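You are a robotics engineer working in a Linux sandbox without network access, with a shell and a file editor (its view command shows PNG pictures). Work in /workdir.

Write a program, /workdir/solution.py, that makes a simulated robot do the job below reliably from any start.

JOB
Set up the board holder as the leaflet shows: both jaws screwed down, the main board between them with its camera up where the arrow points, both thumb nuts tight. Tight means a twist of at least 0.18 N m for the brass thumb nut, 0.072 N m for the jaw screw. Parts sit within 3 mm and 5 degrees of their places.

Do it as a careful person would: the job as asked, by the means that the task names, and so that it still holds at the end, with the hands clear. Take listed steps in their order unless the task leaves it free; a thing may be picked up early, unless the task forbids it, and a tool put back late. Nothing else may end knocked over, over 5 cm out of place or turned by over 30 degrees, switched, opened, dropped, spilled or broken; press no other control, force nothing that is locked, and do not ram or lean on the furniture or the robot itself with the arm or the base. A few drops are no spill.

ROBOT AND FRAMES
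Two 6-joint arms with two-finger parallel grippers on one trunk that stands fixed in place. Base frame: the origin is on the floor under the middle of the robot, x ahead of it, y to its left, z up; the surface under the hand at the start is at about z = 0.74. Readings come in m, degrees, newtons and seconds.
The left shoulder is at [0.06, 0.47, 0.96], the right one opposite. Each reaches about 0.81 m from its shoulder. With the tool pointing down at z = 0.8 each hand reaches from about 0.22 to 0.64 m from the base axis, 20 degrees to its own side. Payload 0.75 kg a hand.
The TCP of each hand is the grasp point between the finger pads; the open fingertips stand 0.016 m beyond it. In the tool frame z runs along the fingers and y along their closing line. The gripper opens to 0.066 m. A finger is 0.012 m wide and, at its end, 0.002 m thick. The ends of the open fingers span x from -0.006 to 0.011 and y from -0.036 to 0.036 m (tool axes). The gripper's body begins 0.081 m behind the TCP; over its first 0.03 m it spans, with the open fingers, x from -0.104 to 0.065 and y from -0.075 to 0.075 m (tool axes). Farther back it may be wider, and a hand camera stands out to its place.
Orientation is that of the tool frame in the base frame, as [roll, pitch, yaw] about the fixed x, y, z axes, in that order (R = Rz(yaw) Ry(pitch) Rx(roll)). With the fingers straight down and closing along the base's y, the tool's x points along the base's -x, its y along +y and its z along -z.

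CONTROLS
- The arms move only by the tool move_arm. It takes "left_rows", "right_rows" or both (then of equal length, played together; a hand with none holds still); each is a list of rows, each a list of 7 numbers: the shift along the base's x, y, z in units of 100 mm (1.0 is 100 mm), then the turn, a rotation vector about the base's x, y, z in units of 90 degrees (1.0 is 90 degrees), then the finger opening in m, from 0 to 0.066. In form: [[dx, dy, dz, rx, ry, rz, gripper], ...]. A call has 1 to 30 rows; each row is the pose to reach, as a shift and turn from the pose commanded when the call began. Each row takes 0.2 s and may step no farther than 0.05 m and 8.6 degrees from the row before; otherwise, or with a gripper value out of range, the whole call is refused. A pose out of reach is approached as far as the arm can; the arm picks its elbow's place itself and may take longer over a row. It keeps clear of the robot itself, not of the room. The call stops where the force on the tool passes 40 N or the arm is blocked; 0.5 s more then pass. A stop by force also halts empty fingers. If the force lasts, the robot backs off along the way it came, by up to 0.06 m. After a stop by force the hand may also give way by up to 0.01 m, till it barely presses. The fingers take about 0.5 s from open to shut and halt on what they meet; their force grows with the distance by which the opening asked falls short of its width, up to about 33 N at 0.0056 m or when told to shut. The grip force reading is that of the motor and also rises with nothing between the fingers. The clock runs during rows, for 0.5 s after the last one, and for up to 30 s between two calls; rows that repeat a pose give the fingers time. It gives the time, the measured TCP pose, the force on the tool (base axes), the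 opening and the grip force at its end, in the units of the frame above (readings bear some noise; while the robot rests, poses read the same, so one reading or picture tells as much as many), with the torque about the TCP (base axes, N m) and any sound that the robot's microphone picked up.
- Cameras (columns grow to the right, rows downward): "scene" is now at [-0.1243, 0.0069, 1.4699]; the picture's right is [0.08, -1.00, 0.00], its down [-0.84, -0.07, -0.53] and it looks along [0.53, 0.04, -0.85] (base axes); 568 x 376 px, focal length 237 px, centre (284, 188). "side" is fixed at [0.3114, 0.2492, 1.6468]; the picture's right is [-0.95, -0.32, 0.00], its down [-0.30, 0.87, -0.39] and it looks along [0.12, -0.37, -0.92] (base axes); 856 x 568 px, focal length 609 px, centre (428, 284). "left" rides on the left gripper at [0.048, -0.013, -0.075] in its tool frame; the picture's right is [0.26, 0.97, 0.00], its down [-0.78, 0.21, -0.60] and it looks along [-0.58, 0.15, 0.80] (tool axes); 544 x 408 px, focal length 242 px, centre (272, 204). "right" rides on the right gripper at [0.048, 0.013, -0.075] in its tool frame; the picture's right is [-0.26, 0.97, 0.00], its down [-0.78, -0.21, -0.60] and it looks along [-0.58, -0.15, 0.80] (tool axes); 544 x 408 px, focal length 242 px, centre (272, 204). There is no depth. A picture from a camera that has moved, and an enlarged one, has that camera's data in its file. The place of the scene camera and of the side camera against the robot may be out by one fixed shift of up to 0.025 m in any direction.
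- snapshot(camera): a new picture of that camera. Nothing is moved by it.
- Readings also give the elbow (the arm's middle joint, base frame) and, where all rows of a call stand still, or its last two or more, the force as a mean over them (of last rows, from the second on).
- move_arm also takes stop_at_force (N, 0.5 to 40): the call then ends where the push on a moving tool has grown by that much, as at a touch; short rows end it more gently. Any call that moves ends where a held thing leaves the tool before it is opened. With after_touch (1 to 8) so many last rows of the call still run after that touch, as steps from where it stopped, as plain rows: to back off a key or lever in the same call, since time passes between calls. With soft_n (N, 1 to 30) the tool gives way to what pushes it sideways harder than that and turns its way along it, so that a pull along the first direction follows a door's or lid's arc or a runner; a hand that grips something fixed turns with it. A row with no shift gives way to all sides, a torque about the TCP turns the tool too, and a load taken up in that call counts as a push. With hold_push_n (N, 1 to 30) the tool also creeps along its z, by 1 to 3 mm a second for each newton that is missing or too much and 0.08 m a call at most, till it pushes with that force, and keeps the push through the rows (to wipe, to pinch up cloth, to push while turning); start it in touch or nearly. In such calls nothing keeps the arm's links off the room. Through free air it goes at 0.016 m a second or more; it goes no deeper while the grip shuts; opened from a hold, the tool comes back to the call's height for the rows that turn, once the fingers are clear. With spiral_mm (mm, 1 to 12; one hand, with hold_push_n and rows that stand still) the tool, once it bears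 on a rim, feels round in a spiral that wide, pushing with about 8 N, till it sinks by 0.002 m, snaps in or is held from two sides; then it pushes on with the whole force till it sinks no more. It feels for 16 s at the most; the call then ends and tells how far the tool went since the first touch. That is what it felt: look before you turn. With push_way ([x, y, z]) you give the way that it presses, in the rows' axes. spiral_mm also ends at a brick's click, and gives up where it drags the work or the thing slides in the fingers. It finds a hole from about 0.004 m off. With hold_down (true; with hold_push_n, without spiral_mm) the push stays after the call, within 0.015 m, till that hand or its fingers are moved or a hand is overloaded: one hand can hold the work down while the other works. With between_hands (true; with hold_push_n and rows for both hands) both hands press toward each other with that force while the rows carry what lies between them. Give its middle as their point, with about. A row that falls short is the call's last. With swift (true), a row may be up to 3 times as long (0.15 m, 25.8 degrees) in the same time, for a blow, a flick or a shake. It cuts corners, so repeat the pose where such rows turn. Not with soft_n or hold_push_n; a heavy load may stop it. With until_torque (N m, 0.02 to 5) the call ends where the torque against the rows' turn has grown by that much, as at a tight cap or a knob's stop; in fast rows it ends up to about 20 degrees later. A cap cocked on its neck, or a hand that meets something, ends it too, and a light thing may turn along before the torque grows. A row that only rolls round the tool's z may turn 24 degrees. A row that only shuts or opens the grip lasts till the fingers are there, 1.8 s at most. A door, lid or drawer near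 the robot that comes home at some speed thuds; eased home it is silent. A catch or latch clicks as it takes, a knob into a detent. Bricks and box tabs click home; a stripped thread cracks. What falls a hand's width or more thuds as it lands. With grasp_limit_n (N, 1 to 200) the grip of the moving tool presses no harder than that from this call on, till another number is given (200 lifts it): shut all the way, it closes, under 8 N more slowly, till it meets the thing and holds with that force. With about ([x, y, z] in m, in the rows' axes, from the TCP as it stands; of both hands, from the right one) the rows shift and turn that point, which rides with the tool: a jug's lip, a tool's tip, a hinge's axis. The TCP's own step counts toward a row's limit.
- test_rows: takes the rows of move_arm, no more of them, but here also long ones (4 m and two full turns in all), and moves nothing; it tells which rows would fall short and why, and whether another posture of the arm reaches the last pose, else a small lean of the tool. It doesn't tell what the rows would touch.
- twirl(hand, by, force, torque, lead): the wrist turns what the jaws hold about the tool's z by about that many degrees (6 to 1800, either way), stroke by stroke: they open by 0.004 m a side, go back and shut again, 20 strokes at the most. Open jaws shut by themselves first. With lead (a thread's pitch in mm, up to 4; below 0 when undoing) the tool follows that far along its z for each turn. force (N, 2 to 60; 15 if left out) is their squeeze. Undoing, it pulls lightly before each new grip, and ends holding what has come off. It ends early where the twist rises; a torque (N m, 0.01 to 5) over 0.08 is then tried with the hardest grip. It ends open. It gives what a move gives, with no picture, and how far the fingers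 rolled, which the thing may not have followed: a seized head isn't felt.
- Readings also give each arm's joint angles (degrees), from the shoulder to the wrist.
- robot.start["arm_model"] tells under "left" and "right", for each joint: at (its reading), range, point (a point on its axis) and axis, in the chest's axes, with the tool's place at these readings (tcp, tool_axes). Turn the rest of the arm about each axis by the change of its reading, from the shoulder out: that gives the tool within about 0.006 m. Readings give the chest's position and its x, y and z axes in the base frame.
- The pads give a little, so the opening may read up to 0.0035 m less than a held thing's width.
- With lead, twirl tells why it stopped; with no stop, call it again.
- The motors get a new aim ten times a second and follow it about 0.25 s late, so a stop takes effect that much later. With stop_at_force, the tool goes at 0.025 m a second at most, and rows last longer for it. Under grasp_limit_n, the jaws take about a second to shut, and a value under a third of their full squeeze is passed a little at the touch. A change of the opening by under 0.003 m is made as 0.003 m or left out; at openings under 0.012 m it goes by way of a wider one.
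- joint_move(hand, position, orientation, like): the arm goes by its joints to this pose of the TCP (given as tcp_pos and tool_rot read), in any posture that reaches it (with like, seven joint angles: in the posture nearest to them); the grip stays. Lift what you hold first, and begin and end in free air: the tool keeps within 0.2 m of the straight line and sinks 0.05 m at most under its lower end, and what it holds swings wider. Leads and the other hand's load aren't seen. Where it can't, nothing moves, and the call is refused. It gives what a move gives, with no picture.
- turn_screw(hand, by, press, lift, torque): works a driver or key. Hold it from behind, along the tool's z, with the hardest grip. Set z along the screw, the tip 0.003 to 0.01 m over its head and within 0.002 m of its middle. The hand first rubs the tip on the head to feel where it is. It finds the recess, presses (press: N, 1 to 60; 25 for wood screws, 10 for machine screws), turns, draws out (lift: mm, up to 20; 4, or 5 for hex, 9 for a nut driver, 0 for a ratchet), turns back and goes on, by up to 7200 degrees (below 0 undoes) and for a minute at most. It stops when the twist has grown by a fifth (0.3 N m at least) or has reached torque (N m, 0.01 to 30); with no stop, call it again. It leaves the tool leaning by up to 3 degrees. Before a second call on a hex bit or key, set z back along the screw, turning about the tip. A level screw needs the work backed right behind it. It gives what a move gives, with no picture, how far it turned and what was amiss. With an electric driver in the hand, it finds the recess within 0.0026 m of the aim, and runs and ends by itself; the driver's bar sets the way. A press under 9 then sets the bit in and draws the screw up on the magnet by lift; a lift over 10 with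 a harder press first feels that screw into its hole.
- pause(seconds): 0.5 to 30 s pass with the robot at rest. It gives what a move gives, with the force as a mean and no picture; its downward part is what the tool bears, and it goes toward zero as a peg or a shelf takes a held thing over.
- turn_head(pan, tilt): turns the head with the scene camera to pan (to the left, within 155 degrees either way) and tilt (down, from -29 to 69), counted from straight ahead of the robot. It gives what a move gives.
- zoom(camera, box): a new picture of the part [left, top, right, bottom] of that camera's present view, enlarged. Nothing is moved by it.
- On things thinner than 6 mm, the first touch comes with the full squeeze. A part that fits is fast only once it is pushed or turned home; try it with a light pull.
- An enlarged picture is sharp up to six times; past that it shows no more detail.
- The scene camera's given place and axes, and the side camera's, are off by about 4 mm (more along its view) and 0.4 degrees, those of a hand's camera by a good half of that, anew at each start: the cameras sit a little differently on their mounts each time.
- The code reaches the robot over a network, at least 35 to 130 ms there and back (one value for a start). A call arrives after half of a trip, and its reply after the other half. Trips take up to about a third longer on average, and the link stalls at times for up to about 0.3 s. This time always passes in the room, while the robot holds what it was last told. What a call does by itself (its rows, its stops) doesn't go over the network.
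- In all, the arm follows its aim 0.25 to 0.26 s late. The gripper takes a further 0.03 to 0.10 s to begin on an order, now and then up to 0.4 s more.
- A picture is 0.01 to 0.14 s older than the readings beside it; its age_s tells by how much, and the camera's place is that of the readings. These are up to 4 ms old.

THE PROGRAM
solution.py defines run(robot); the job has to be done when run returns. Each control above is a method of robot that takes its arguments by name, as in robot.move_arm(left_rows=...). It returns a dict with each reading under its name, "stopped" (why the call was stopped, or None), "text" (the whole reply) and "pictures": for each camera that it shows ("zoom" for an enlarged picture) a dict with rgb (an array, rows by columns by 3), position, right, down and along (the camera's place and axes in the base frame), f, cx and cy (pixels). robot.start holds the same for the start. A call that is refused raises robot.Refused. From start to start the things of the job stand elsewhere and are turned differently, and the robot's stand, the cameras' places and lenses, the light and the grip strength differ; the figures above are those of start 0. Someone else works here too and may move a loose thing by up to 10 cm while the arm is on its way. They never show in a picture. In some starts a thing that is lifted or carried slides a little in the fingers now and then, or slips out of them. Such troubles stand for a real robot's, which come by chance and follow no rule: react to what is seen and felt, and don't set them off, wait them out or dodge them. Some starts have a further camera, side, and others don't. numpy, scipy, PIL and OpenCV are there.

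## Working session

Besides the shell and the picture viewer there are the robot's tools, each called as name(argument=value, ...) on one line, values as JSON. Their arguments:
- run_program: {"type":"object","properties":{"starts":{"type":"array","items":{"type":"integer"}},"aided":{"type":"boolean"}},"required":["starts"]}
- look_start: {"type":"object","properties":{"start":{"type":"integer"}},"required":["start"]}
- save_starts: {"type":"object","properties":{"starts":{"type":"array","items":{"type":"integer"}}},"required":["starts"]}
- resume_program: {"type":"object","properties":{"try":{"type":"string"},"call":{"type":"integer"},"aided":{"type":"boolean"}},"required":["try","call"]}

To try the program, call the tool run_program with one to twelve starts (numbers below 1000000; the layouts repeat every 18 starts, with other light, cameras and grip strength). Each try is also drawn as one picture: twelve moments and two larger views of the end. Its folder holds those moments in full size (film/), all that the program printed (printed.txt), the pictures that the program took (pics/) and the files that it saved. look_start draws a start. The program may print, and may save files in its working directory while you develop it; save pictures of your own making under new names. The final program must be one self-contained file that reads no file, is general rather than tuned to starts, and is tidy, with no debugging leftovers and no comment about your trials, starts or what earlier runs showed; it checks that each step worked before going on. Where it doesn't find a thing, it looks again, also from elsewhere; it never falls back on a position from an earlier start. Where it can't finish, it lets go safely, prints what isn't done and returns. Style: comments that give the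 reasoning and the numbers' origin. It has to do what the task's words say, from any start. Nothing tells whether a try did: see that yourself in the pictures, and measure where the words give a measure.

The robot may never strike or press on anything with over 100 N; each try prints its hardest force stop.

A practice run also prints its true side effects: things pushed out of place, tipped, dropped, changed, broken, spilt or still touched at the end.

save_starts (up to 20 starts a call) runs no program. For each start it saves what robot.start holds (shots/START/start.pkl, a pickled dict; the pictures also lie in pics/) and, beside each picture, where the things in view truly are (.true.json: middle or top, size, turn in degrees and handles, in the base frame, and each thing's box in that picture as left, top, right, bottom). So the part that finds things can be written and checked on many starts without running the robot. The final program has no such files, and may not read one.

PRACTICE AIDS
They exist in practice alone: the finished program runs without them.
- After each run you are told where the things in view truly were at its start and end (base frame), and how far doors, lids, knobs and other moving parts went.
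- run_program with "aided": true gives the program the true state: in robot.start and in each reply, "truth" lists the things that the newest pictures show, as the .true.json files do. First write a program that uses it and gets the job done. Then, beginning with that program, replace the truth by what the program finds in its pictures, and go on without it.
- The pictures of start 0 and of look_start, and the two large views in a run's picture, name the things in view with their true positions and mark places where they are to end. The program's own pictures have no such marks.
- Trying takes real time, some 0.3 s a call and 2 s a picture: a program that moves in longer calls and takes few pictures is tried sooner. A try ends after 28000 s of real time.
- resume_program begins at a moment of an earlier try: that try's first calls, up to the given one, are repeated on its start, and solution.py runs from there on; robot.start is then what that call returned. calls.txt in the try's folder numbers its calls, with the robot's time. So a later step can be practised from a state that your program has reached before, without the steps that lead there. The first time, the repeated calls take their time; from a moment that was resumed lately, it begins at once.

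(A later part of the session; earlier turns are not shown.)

View /tmp/side0.png

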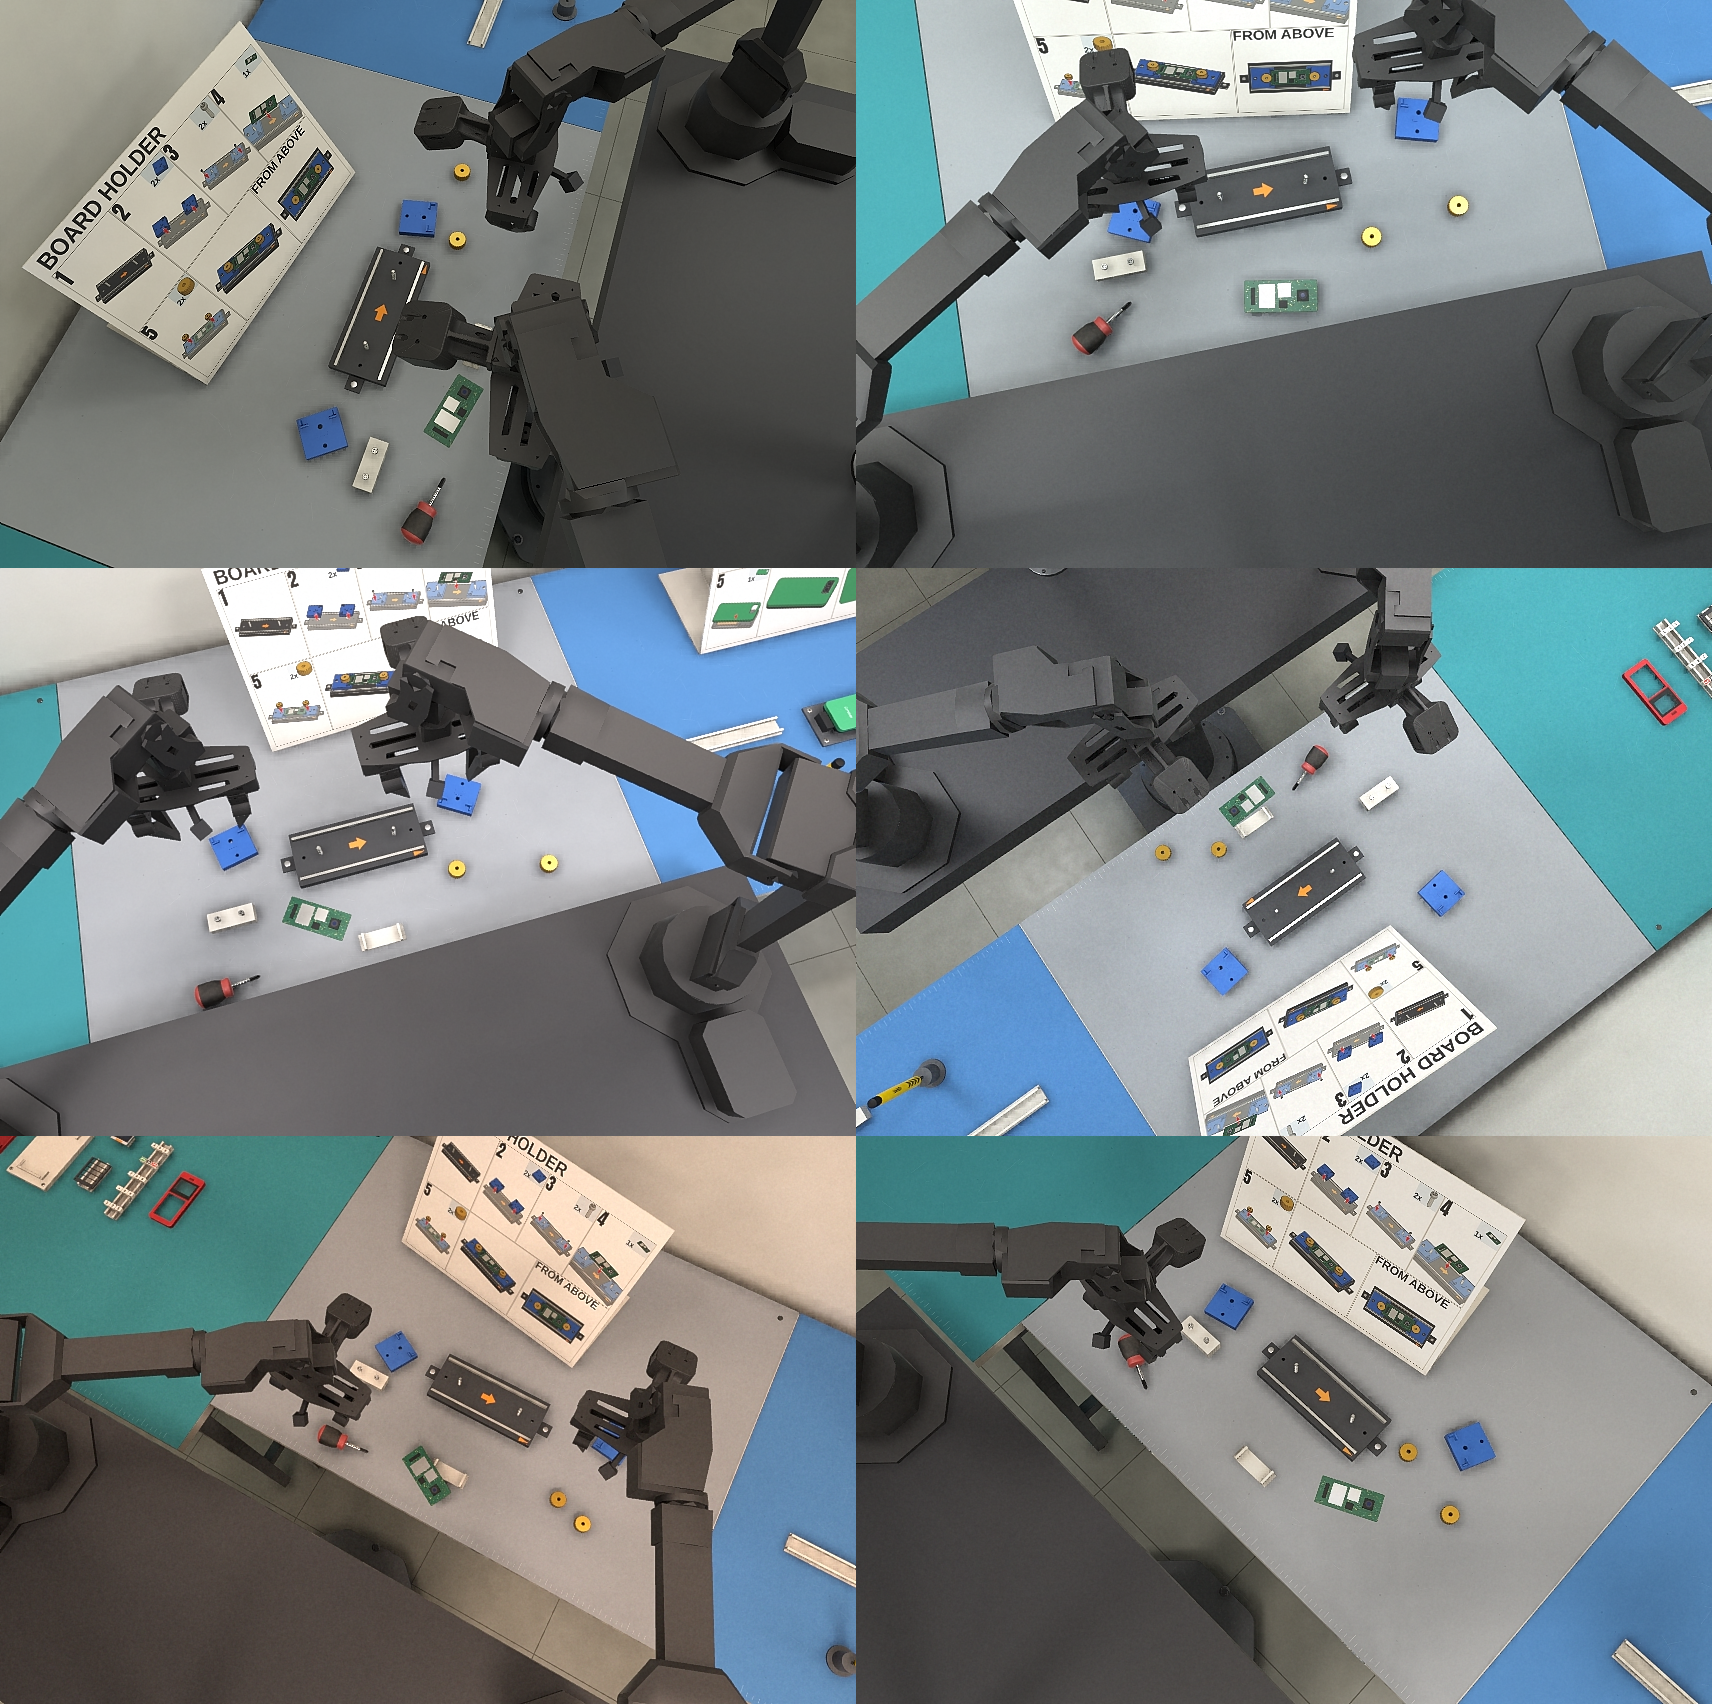

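View /tmp/side1.png

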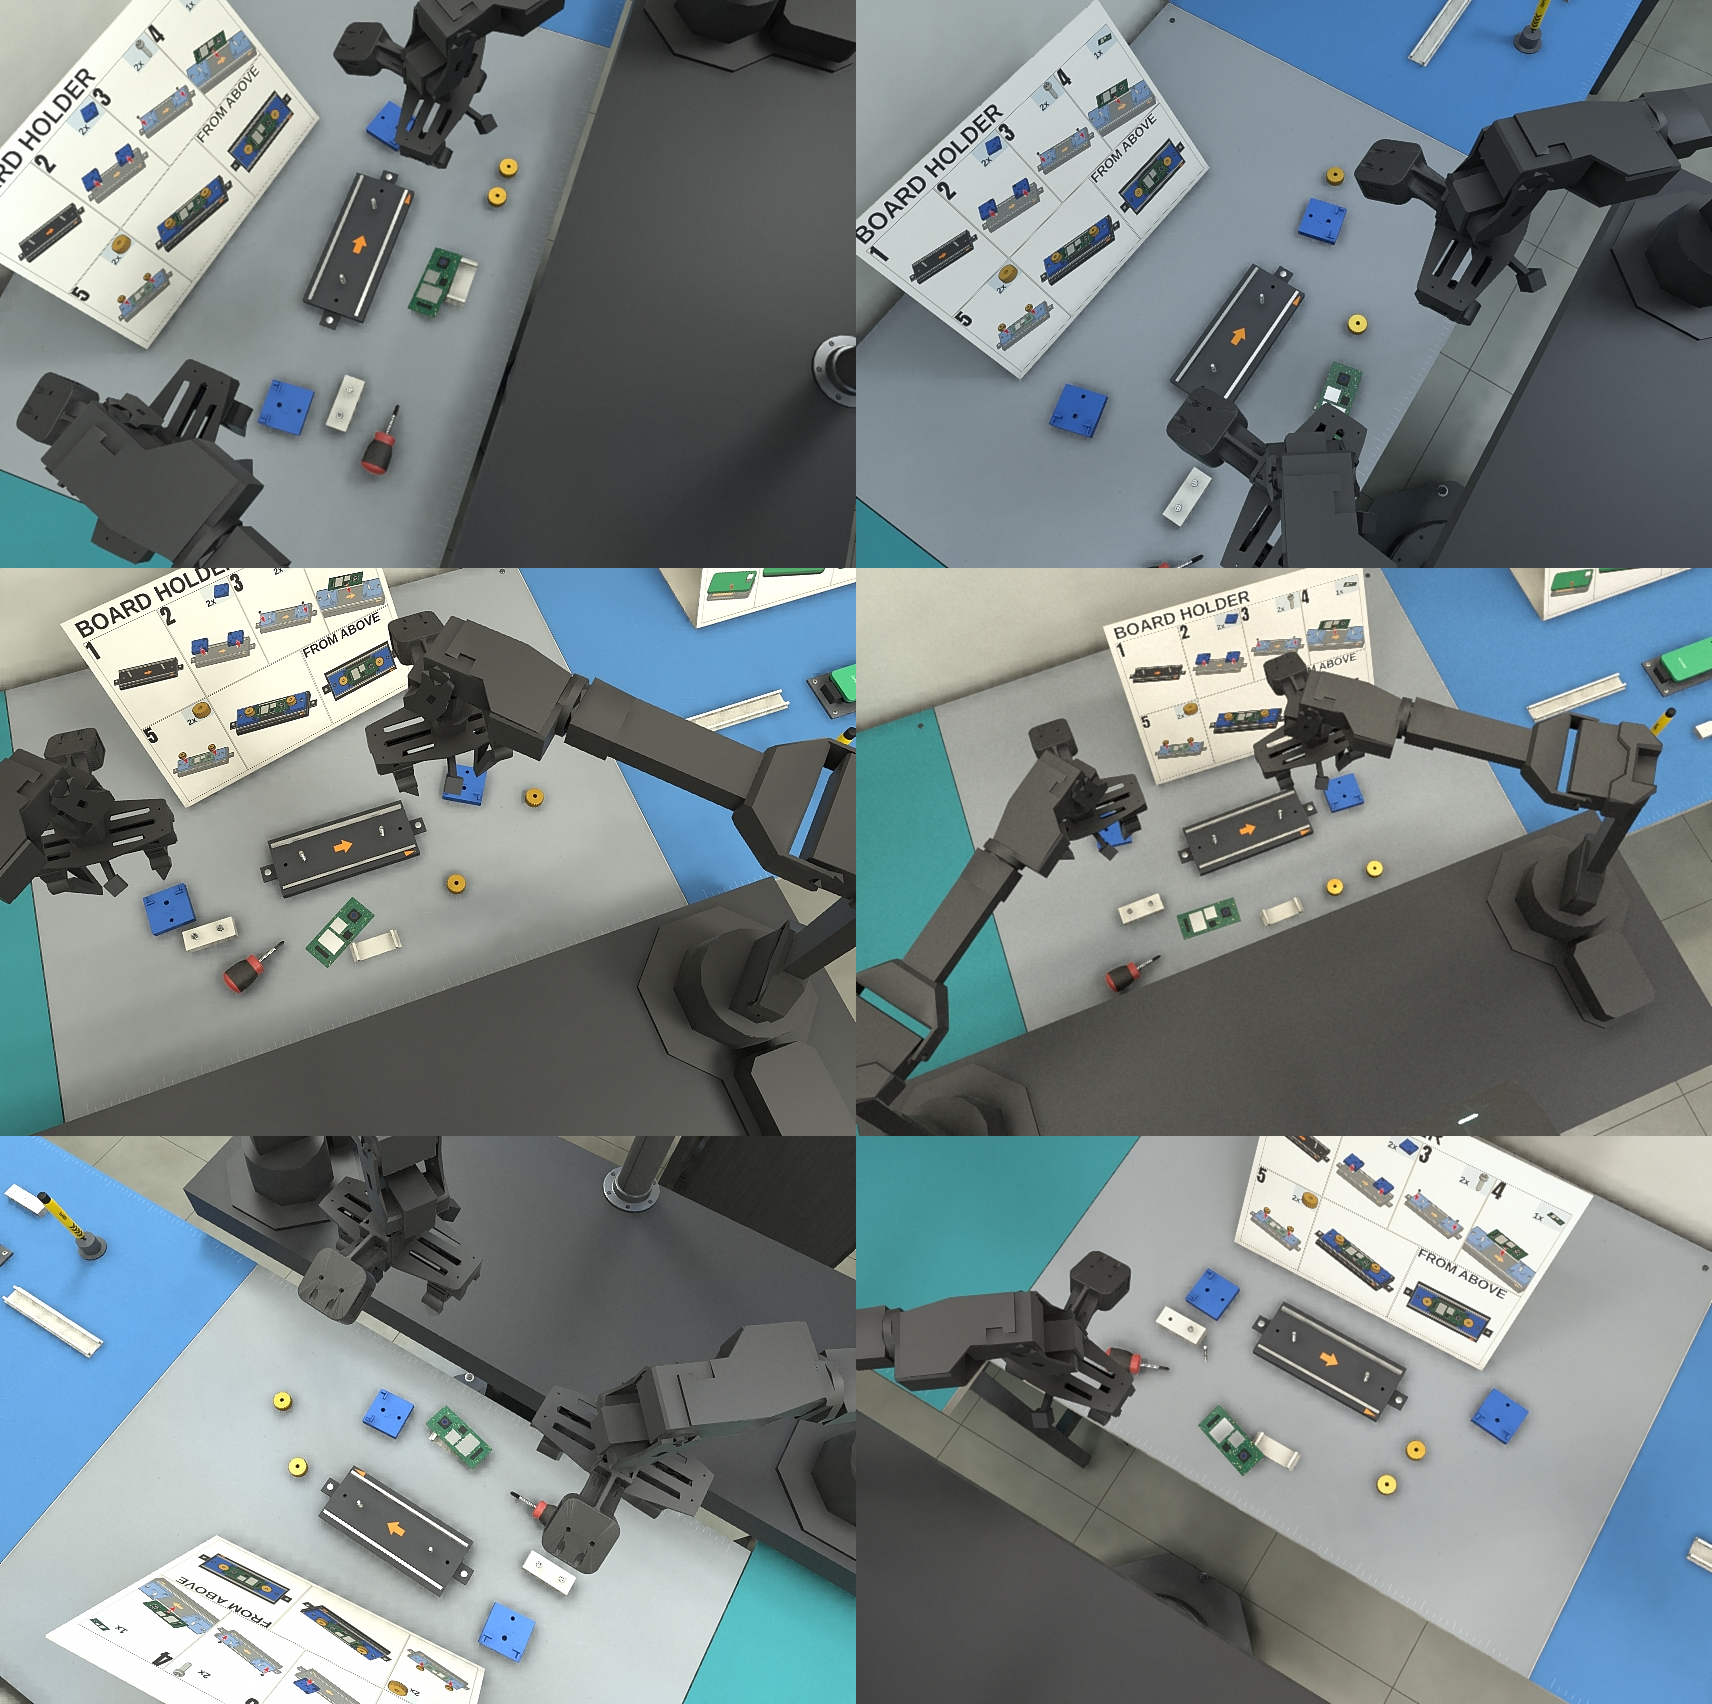

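View /tmp/side2.png

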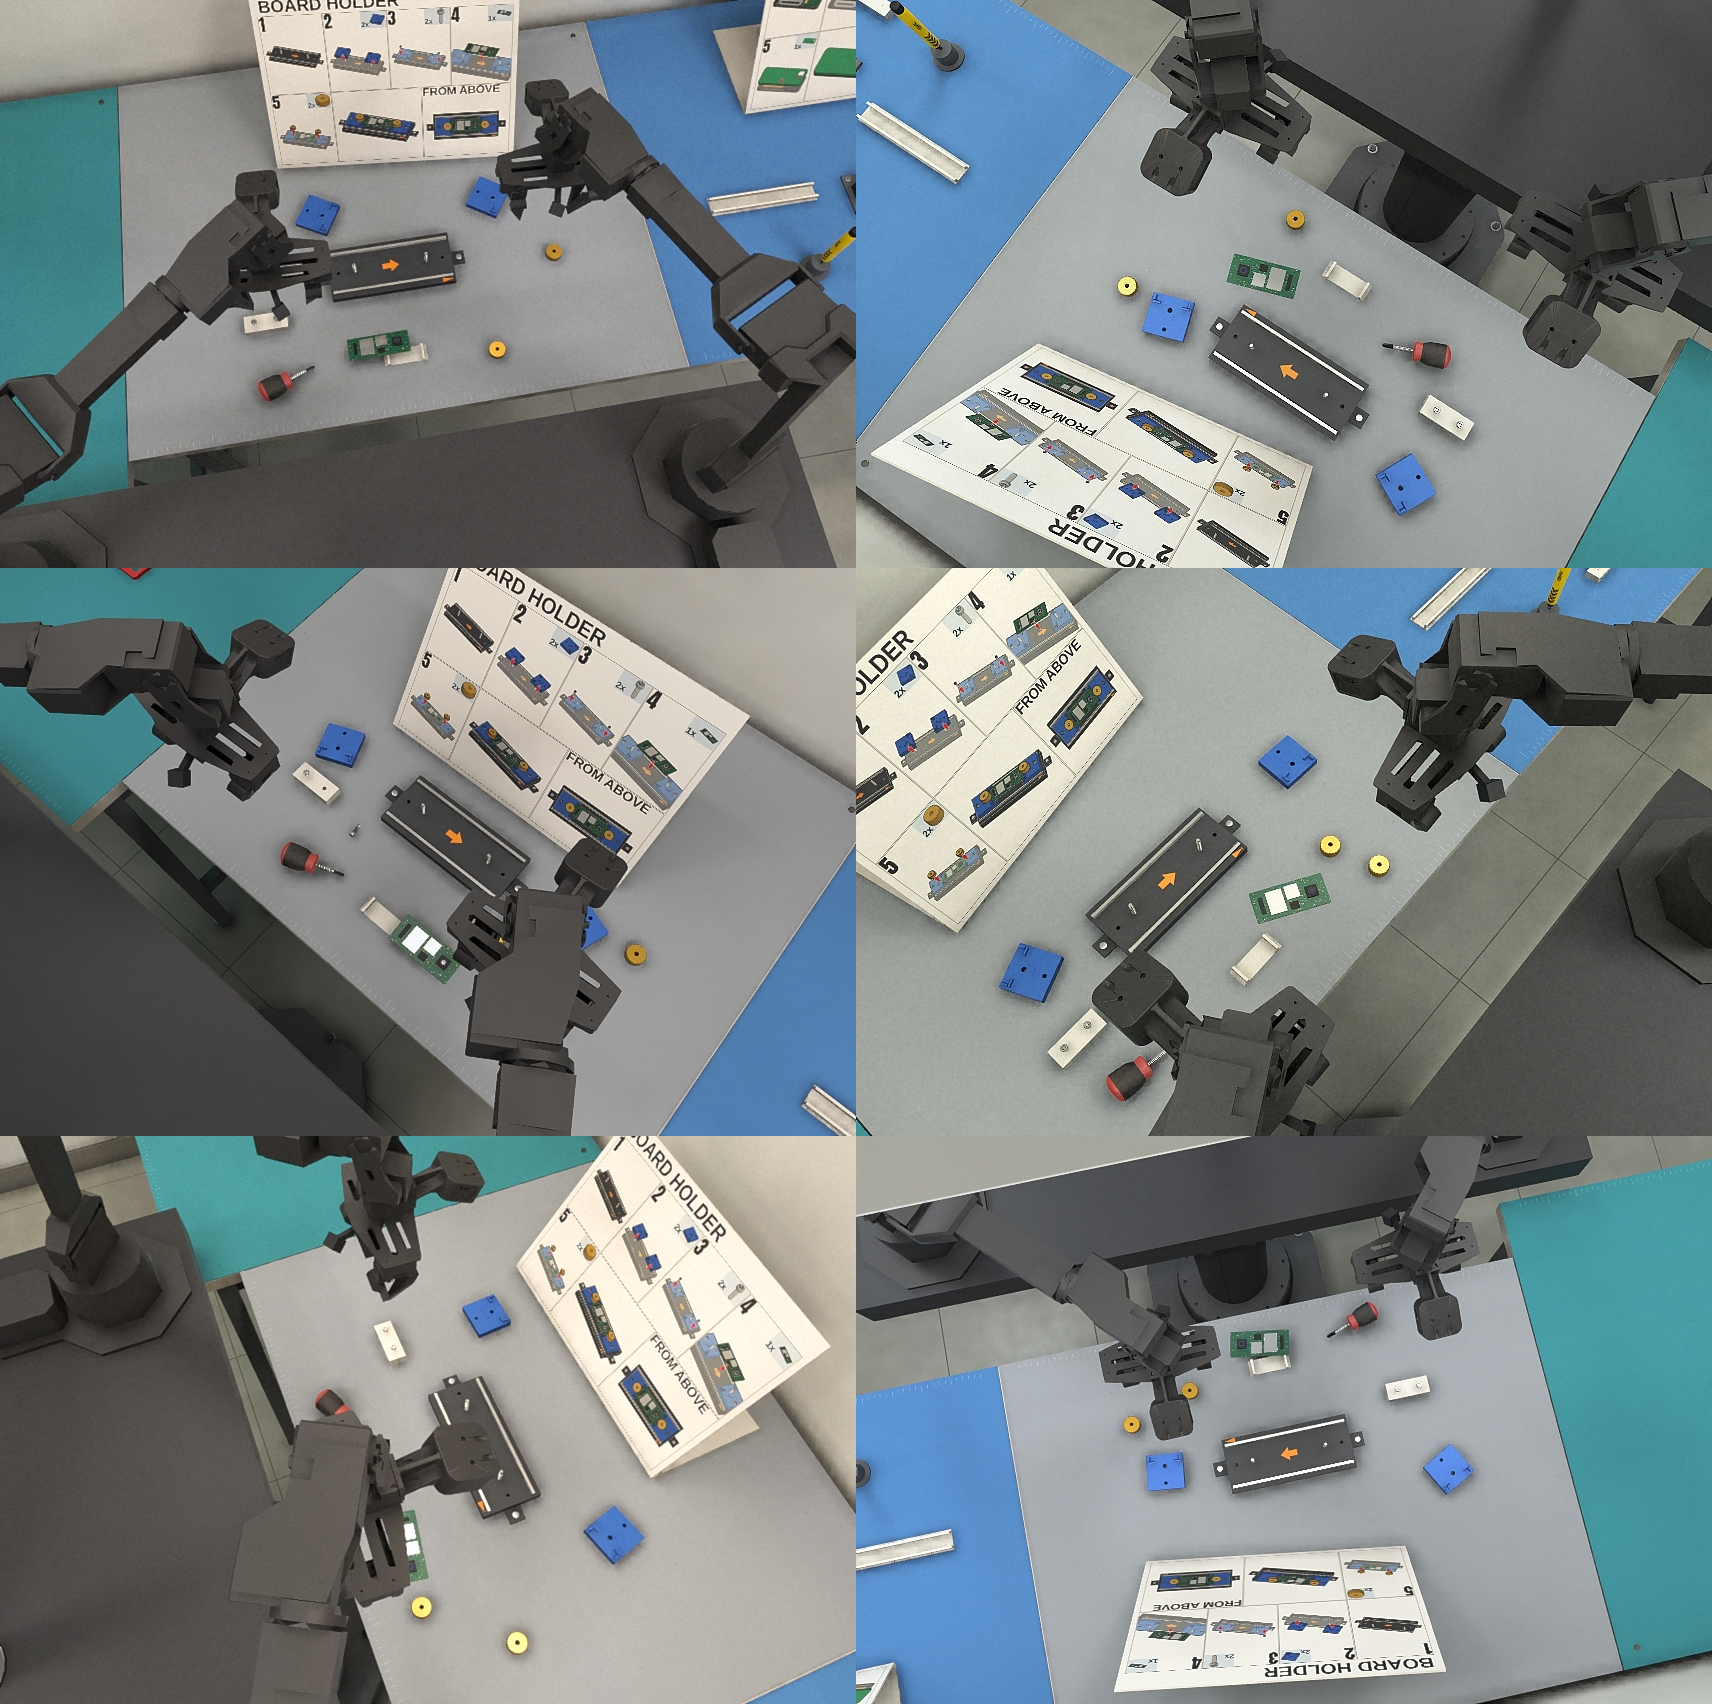

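```bash
cd /workdir; cat > solution.py <<'E'
import numpy as np, time, os, sys
from PIL import Image
def proj(p,X):
    d=np.array(X)-p['position']
    z=d@p['along']
    return np.array([p['cx']+p['f']*(d@p['right'])/z,p['cy']+p['f']*(d@p['down'])/z])
def run(robot):
    print(dir(robot)); print(os.getcwd(), sys.version)
    s=robot.start
    print(s.get('truth'))
    t=time.time()
    r=robot.move_arm(left_rows=[[0,0.4*i,0,0,0,0,0.066] for i in range(1,8)],right_rows=[[0,-0.4*i,0,0,0,0,0.066] for i in range(1,8)])
    print(time.time()-t, r['text'], list(r['pictures']), r.keys())
    for k,box in enumerate([[400,0,860,300],[400,0,600,133],[540,60,740,193],[400,130,600,263],[520,160,720,293]]):
        pass
    p=s['pictures']['side']
    def z(name,X,half):
        u=proj(p,X)
        t=time.time()
        r=robot.zoom(camera='side',box=[int(u[0]-half*1.5),int(u[1]-half),int(u[0]+half*1.5),int(u[1]+half)])
        q=r['pictures']['zoom']
        print(name,time.time()-t,q['rgb'].shape,{k:v for k,v in q.items() if k!='rgb'})
        Image.fromarray(q['rgb']).save(name+'.png')
    for t in s['truth']:
        if t['name']!='leaflet':
            z(t['name'].replace(' ','_')+'_%d'%(t['centre'][1]*1000),t['centre'],48)
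    for i,b in enumerate([[260,0,530,180],[260,0,400,90],[390,0,530,90],[260,80,400,175],[390,80,530,175],[300,215,480,335]]):
        r=robot.zoom(camera='side',box=b)
        Image.fromarray(r['pictures']['zoom']['rgb']).save('leaf%d.png'%i)
    print(r['text'])
E
```

```text
(no output)
```

run_program(starts=[12], aided=true)

```text
start 12: the program ran to its end; ended at 9 s after 15 calls; force stops 0; side effects: none; picture: runs/002_start12/film.png
truly, at the start (base frame, m): blue holder jaw middle [0.602, 0.032, 0.748], turned 60.0 degrees; blue holder jaw middle [0.588, -0.264, 0.748], turned 55.0 degrees; green main board middle [0.353, -0.037, 0.75], turned -89.0 degrees; jaw screw middle [0.42, 0.155, 0.755], turned -90.0 degrees; jaw screw middle [0.42, 0.119, 0.755], turned -90.0 degrees; brass thumb nut middle [0.312, -0.225, 0.746], turned -120.0 degrees; brass thumb nut middle [0.465, -0.354, 0.746], turned -108.0 degrees; stubby screwdriver middle [0.318, 0.113, 0.756], turned -69.0 degrees; leaflet middle [0.781, -0.127, 0.873], turned -96.0 degrees
truly, at the end (base frame, m): blue holder jaw middle [0.602, 0.032, 0.748], turned 60.0 degrees; blue holder jaw middle [0.588, -0.264, 0.748], turned 55.0 degrees; green main board middle [0.353, -0.037, 0.75], turned -89.0 degrees; jaw screw middle [0.42, 0.155, 0.755], turned -90.0 degrees; jaw screw middle [0.42, 0.119, 0.755], turned -90.0 degrees; brass thumb nut middle [0.312, -0.225, 0.746], turned -120.0 degrees; brass thumb nut middle [0.465, -0.354, 0.746], turned -108.0 degrees; yellow screwdriver middle [0.367, -0.785, 0.81], turned 137.0 degrees; stubby screwdriver middle [0.318, 0.113, 0.756], turned -69.0 degrees
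 z of", "right joints allow a turn about the tool's z of", 'chest position', 'chest axes', 'head pan, tilt', 'truth', 'pictures'])
blue_holder_jaw_32 0.5622942447662354 (568, 856, 3) {'position': array([-0.032 , -0.0468,  1.9728]), 'right': array([-0.1704, -0.9854,  0.    ]), 'down': array([-0.9161,  0.1585, -0.3683]), 'along': array([ 0.3629, -0.0628, -0.9297]), 'f': 4616.7, 'cx': 1061.1, 'cy': 686.3, 'age_s': 0.118}
blue_holder_jaw_-264 0.7041583061218262 (568, 856, 3) {'position': array([-0.032 , -0.0468,  1.9728]), 'right': array([-0.1704, -0.9854,  0.    ]), 'down': array([-0.9161,  0.1585, -0.3683]), 'along': array([ 0.3629, -0.0628, -0.9297]), 'f': 4616.7, 'cx': 67.1, 'cy': 792.8, 'age_s': 0.126}
green_main_board_-37 0.7453594207763672 (568, 856, 3) {'position': array([-0.032 , -0.0468,  1.9728]), 'right': array([-0.1704, -0.9854,  0.    ]), 'down': array([-0.9161,  0.1585, -0.3683]), 'along': array([ 0.3629, -0.0628, -0.9297]), 'f': 4616.7, 'cx': 706.1, 'cy': -71.0, 'age_s': 0.11}
jaw_screw_155 0.6823861598968506 (568, 856, 3) {'position': array([-0.032 , -0.0468,  1.9728]), 'right': array([-0.1704, -0.9854,  0.    ]), 'down': array([-0.9161,  0.1585, -0.3683]), 'along': array([ 0.3629, -0.0628, -0.9297]), 'f': 4616.7, 'cx': 1422.0, 'cy': 47.3, 'age_s': 0.108}
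jaw_screw_119 0.6415677070617676 (568, 856, 3) {'position': array([-0.032 , -0.0468,  1.9728]), 'right': array([-0.1704, -0.9854,  0.    ]), 'down': array([-0.9161,  0.1585, -0.3683]), 'along': array([ 0.3629, -0.0628, -0.9297]), 'f': 4616.7, 'cx': 1291.8, 'cy': 71.0, 'age_s': 0.116}
brass_thumb_nut_-225 0.7052857875823975 (568, 856, 3) {'position': array([-0.032 , -0.0468,  1.9728]), 'right': array([-0.1704, -0.9854,  0.    ]), 'down': array([-0.9161,  0.1585, -0.3683]), 'along': array([ 0.3629, -0.0628, -0.9297]), 'f': 4616.7, 'cx': 7.9, 'cy': -106.5, 'age_s': 0.137}
brass_thumb_nut_-354 0.6916244029998779 (568, 856, 3) {'position': array([-0.032 , -0.0468,  1.9728]), 'right': array([-0.1704, -0.9854,  0.    ]), 'down': array([-0.9161,  0.1585, -0.3683]), 'along': array([ 0.3629, -0.0628, -0.9297]), 'f': 4616.7, 'cx': -317.5, 'cy': 467.4, 'age_s': 0.128}
stubby_screwdriver_113 0.6637954711914062 (568, 856, 3) {'position': array([-0.032 , -0.0468,  1.9728]), 'right': array([-0.1704, -0.9854,  0.    ]), 'down': array([-0.9161,  0.1585, -0.3683]), 'along': array([ 0.3629, -0.0628, -0.9297]), 'f': 4616.7, 'cx': 1232.7, 'cy': -278.1, 'age_s': 0.112}
4.73 times; it has an f, cx and cy of its own
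```

```bash
cd /workdir; ls -R runs | head -80; cat runs/002_start12/printed.txt; cat runs/002_start12/calls.txt
```

```text
runs:
002_start12

runs/002_start12:
blue_holder_jaw_-264.png
blue_holder_jaw_32.png
brass_thumb_nut_-225.png
brass_thumb_nut_-354.png
calls.txt
film
film.png
green_main_board_-37.png
jaw_screw_119.png
jaw_screw_155.png
leaf0.png
leaf1.png
leaf2.png
leaf3.png
leaf4.png
leaf5.png
pics
printed.txt
solution.py
stubby_screwdriver_113.png

runs/002_start12/film:
00_0s.png
01_0s.png
02_0s.png
03_5s.png
04_5s.png
05_5s.png
06_5s.png
07_5s.png
08_5s.png
09_9s.png
10_9s.png
11_9s.png

runs/002_start12/pics:
000_left.json
000_left.png
000_right.json
000_right.png
000_scene.json
000_scene.png
000_side.json
000_side.png
002_zoom.json
002_zoom.png
003_zoom.json
003_zoom.png
004_zoom.json
004_zoom.png
005_zoom.json
005_zoom.png
006_zoom.json
006_zoom.png
007_zoom.json
007_zoom.png
008_zoom.json
008_zoom.png
010_zoom.json
010_zoom.png
011_zoom.json
011_zoom.png
012_zoom.json
012_zoom.png
013_zoom.json
013_zoom.png
014_zoom.json
014_zoom.png
015_zoom.json
015_zoom.png
016_zoom.json
016_zoom.png
['Refused', '__class__', '__delattr__', '__dict__', '__dir__', '__doc__', '__eq__', '__firstlineno__', '__format__', '__ge__', '__getattr__', '__getattribute__', '__getstate__', '__gt__', '__hash__', '__init__', '__init_subclass__', '__le__', '__lt__', '__module__', '__ne__', '__new__', '__reduce__', '__reduce_ex__', '__repr__', '__setattr__', '__sizeof__', '__static_attributes__', '__str__', '__subclasshook__', '__weakref__', '_answer', '_n', 'start']
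/workdir/runs/002_start12 3.13.15 (main, Aug  5 2026, 12:25:43) [GCC 15.3.0]
[{'name': 'blue holder jaw', 'centre': [0.602, 0.032, 0.748], 'size': [0.058, 0.06, 0.016], 'yaw': 60.0, 'tilt': 0, 'foot_top_z': [0.74, 0.756]}, {'name': 'blue holder jaw', 'centre': [0.588, -0.264, 0.748], 'size': [0.058, 0.06, 0.016], 'yaw': 55.0, 'tilt': 0, 'foot_top_z': [0.74, 0.756]}, {'name': 'green main board', 'centre': [0.353, -0.037, 0.75], 'size': [0.1, 0.044, 0.004], 'yaw': -89.0, 'tilt': 20, 'foot_top_z': [0.74, 0.76]}, {'name': 'jaw screw', 'centre': [0.42, 0.155, 0.755], 'size': [0.009, 0.009, 0.022], 'yaw': -90.0, 'tilt': 0, 'foot_top_z': [0.744, 0.766]}, {'name': 'jaw screw', 'centre': [0.42, 0.119, 0.755], 'size': [0.009, 0.009, 0.022], 'yaw': -90.0, 'tilt': 0, 'foot_top_z': [0.744, 0.766]}, {'name': 'brass thumb nut', 'centre': [0.312, -0.225, 0.746], 'size': [0.028, 0.028, 0.013], 'yaw': -120.0, 'tilt': 0, 'foot_top_z': [0.74, 0.753]}, {'name': 'brass thumb nut', 'centre': [0.465, -0.354, 0.746], 'size': [0.028, 0.028, 0.013], 'yaw': -108.0, 'tilt': 0, 'foot_top_z': [0.74, 0.753]}, {'name': 'stubby screwdriver', 'centre': [0.318, 0.113, 0.756], 'size': [0.095, 0.036, 0.033], 'yaw': -69.0, 'tilt': 0, 'foot_top_z': [0.74, 0.773], 'handles': [[0.309, 0.137, 0.756]]}, {'name': 'leaflet', 'centre': [0.781, -0.127, 0.873], 'size': [0.42, 0.193, 0.265], 'yaw': -96.0, 'tilt': 0, 'foot_top_z': [0.74, 1.005]}]
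0.9364259243011475 clock: 2.0
left_tcp_pos: [0.3448, 0.3539, 1.0398]
left_tool_rot: [179.6, -1.0, 179.9]
left_ft_force: [8.1, -3.3, 3.6]
left_wrist_torque: [0.1, 0.24, 0.02]
left_gripper_width: 0.0659
left_grasp_force: 0.1
left_joint angles: [22.2, -8.9, 0.0, 103.9, 0.0, 86.1, 22.0]
left_elbow: [0.0711, 0.465, 1.2659]
right_tcp_pos: [0.4165, -0.5671, 1.0305]
right_tool_rot: [179.8, -0.9, 179.9]
right_ft_force: [-8.9, 2.2, -4.0]
right_wrist_torque: [-0.14, -0.23, -0.02]
right_gripper_width: 0.0659
right_grasp_force: 0.1
right_joint angles: [-15.2, 2.8, 0.0, 92.3, 0.0, 85.9, -15.2]
right_elbow: [0.131, -0.4891, 1.257]
left joints allow a turn about the tool's z of: [190.0, -150.0]
right joints allow a turn about the tool's z of: [190.0, -160.0]
chest position: [-0.0001, -0.0001, 0.9601]
chest axes: [[1.0, 0.0, 0.0], [0.0, 1.0, 0.0], [0.0, 0.0, 1.0]]
head pan, tilt: [-25.6, 42.1] [] dict_keys(['stopped', 'text', 'clock', 'left_tcp_pos', 'left_tool_rot', 'left_ft_force', 'left_wrist_torque', 'left_gripper_width', 'left_grasp_force', 'left_joint angles', 'left_elbow', 'right_tcp_pos', 'right_tool_rot', 'right_ft_force', 'right_wrist_torque', 'right_gripper_width', 'right_grasp_force', 'right_joint angles', 'right_elbow', "left joints allow a turn about the tool's z of", "right joints allow a turn about the tool's z of", 'chest position', 'chest axes', 'head pan, tilt', 'truth', 'pictures'])
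blue_holder_jaw_32 0.5622942447662354 (568, 856, 3) {'position': array([-0.032 , -0.0468,  1.9728]), 'right': array([-0.1704, -0.9854,  0.    ]), 'down': array([-0.9161,  0.1585, -0.3683]), 'along': array([ 0.3629, -0.0628, -0.9297]), 'f': 4616.7, 'cx': 1061.1, 'cy': 686.3, 'age_s': 0.118}
blue_holder_jaw_-264 0.7041583061218262 (568, 856, 3) {'position': array([-0.032 , -0.0468,  1.9728]), 'right': array([-0.1704, -0.9854,  0.    ]), 'down': array([-0.9161,  0.1585, -0.3683]), 'along': array([ 0.3629, -0.0628, -0.9297]), 'f': 4616.7, 'cx': 67.1, 'cy': 792.8, 'age_s': 0.126}
green_main_board_-37 0.7453594207763672 (568, 856, 3) {'position': array([-0.032 , -0.0468,  1.9728]), 'right': array([-0.1704, -0.9854,  0.    ]), 'down': array([-0.9161,  0.1585, -0.3683]), 'along': array([ 0.3629, -0.0628, -0.9297]), 'f': 4616.7, 'cx': 706.1, 'cy': -71.0, 'age_s': 0.11}
jaw_screw_155 0.6823861598968506 (568, 856, 3) {'position': array([-0.032 , -0.0468,  1.9728]), 'right': array([-0.1704, -0.9854,  0.    ]), 'down': array([-0.9161,  0.1585, -0.3683]), 'along': array([ 0.3629, -0.0628, -0.9297]), 'f': 4616.7, 'cx': 1422.0, 'cy': 47.3, 'age_s': 0.108}
jaw_screw_119 0.6415677070617676 (568, 856, 3) {'position': array([-0.032 , -0.0468,  1.9728]), 'right': array([-0.1704, -0.9854,  0.    ]), 'down': array([-0.9161,  0.1585, -0.3683]), 'along': array([ 0.3629, -0.0628, -0.9297]), 'f': 4616.7, 'cx': 1291.8, 'cy': 71.0, 'age_s': 0.116}
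brass_thumb_nut_-225 0.7052857875823975 (568, 856, 3) {'position': array([-0.032 , -0.0468,  1.9728]), 'right': array([-0.1704, -0.9854,  0.    ]), 'down': array([-0.9161,  0.1585, -0.3683]), 'along': array([ 0.3629, -0.0628, -0.9297]), 'f': 4616.7, 'cx': 7.9, 'cy': -106.5, 'age_s': 0.137}
brass_thumb_nut_-354 0.6916244029998779 (568, 856, 3) {'position': array([-0.032 , -0.0468,  1.9728]), 'right': array([-0.1704, -0.9854,  0.    ]), 'down': array([-0.9161,  0.1585, -0.3683]), 'along': array([ 0.3629, -0.0628, -0.9297]), 'f': 4616.7, 'cx': -317.5, 'cy': 467.4, 'age_s': 0.128}
stubby_screwdriver_113 0.6637954711914062 (568, 856, 3) {'position': array([-0.032 , -0.0468,  1.9728]), 'right': array([-0.1704, -0.9854,  0.    ]), 'down': array([-0.9161,  0.1585, -0.3683]), 'along': array([ 0.3629, -0.0628, -0.9297]), 'f': 4616.7, 'cx': 1232.7, 'cy': -278.1, 'age_s': 0.112}
4.73 times; it has an f, cx and cy of its own
1 2.0 s move_arm
2 2.1 s zoom
3 2.7 s zoom
4 3.2 s zoom
5 3.8 s zoom
6 4.2 s zoom
7 4.8 s zoom
8 5.4 s zoom
9 6.0 s zoom
10 6.5 s zoom
11 7.0 s zoom
12 7.5 s zoom
13 8.0 s zoom
14 8.5 s zoom
15 9.0 s zoom
```

```bash
cd /workdir; mkdir -p tools; cat > tools/mont.py <<'E'
#!/usr/bin/env python3
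"""mont.py out cols scale files..."""
import sys
from PIL import Image, ImageDraw
out,cols,sc=sys.argv[1],int(sys.argv[2]),float(sys.argv[3])
fs=sys.argv[4:]
ims=[Image.open(f).convert('RGB') for f in fs]
ims=[i.resize((int(i.width*sc),int(i.height*sc)),Image.LANCZOS) for i in ims]
w=max(i.width for i in ims);h=max(i.height for i in ims)
m=Image.new('RGB',(w*cols,h*((len(ims)+cols-1)//cols)))
for k,(i,f) in enumerate(zip(ims,fs)):
    ImageDraw.Draw(i).text((3,3),'/'.join(f.split('/')[-3:]),fill=(255,255,0))
    m.paste(i,((k%cols)*w,(k//cols)*h))
m.save(out)
E
chmod +x tools/mont.py; cd runs/002_start12; ../../tools/mont.py /tmp/a.png 2 1 leaf[1-4].png; ../../tools/mont.py /tmp/b.png 2 1 blue*32.png green* jaw_screw_119.png brass*225.png stubby* leaf5.png
```

```text
(no output)
```

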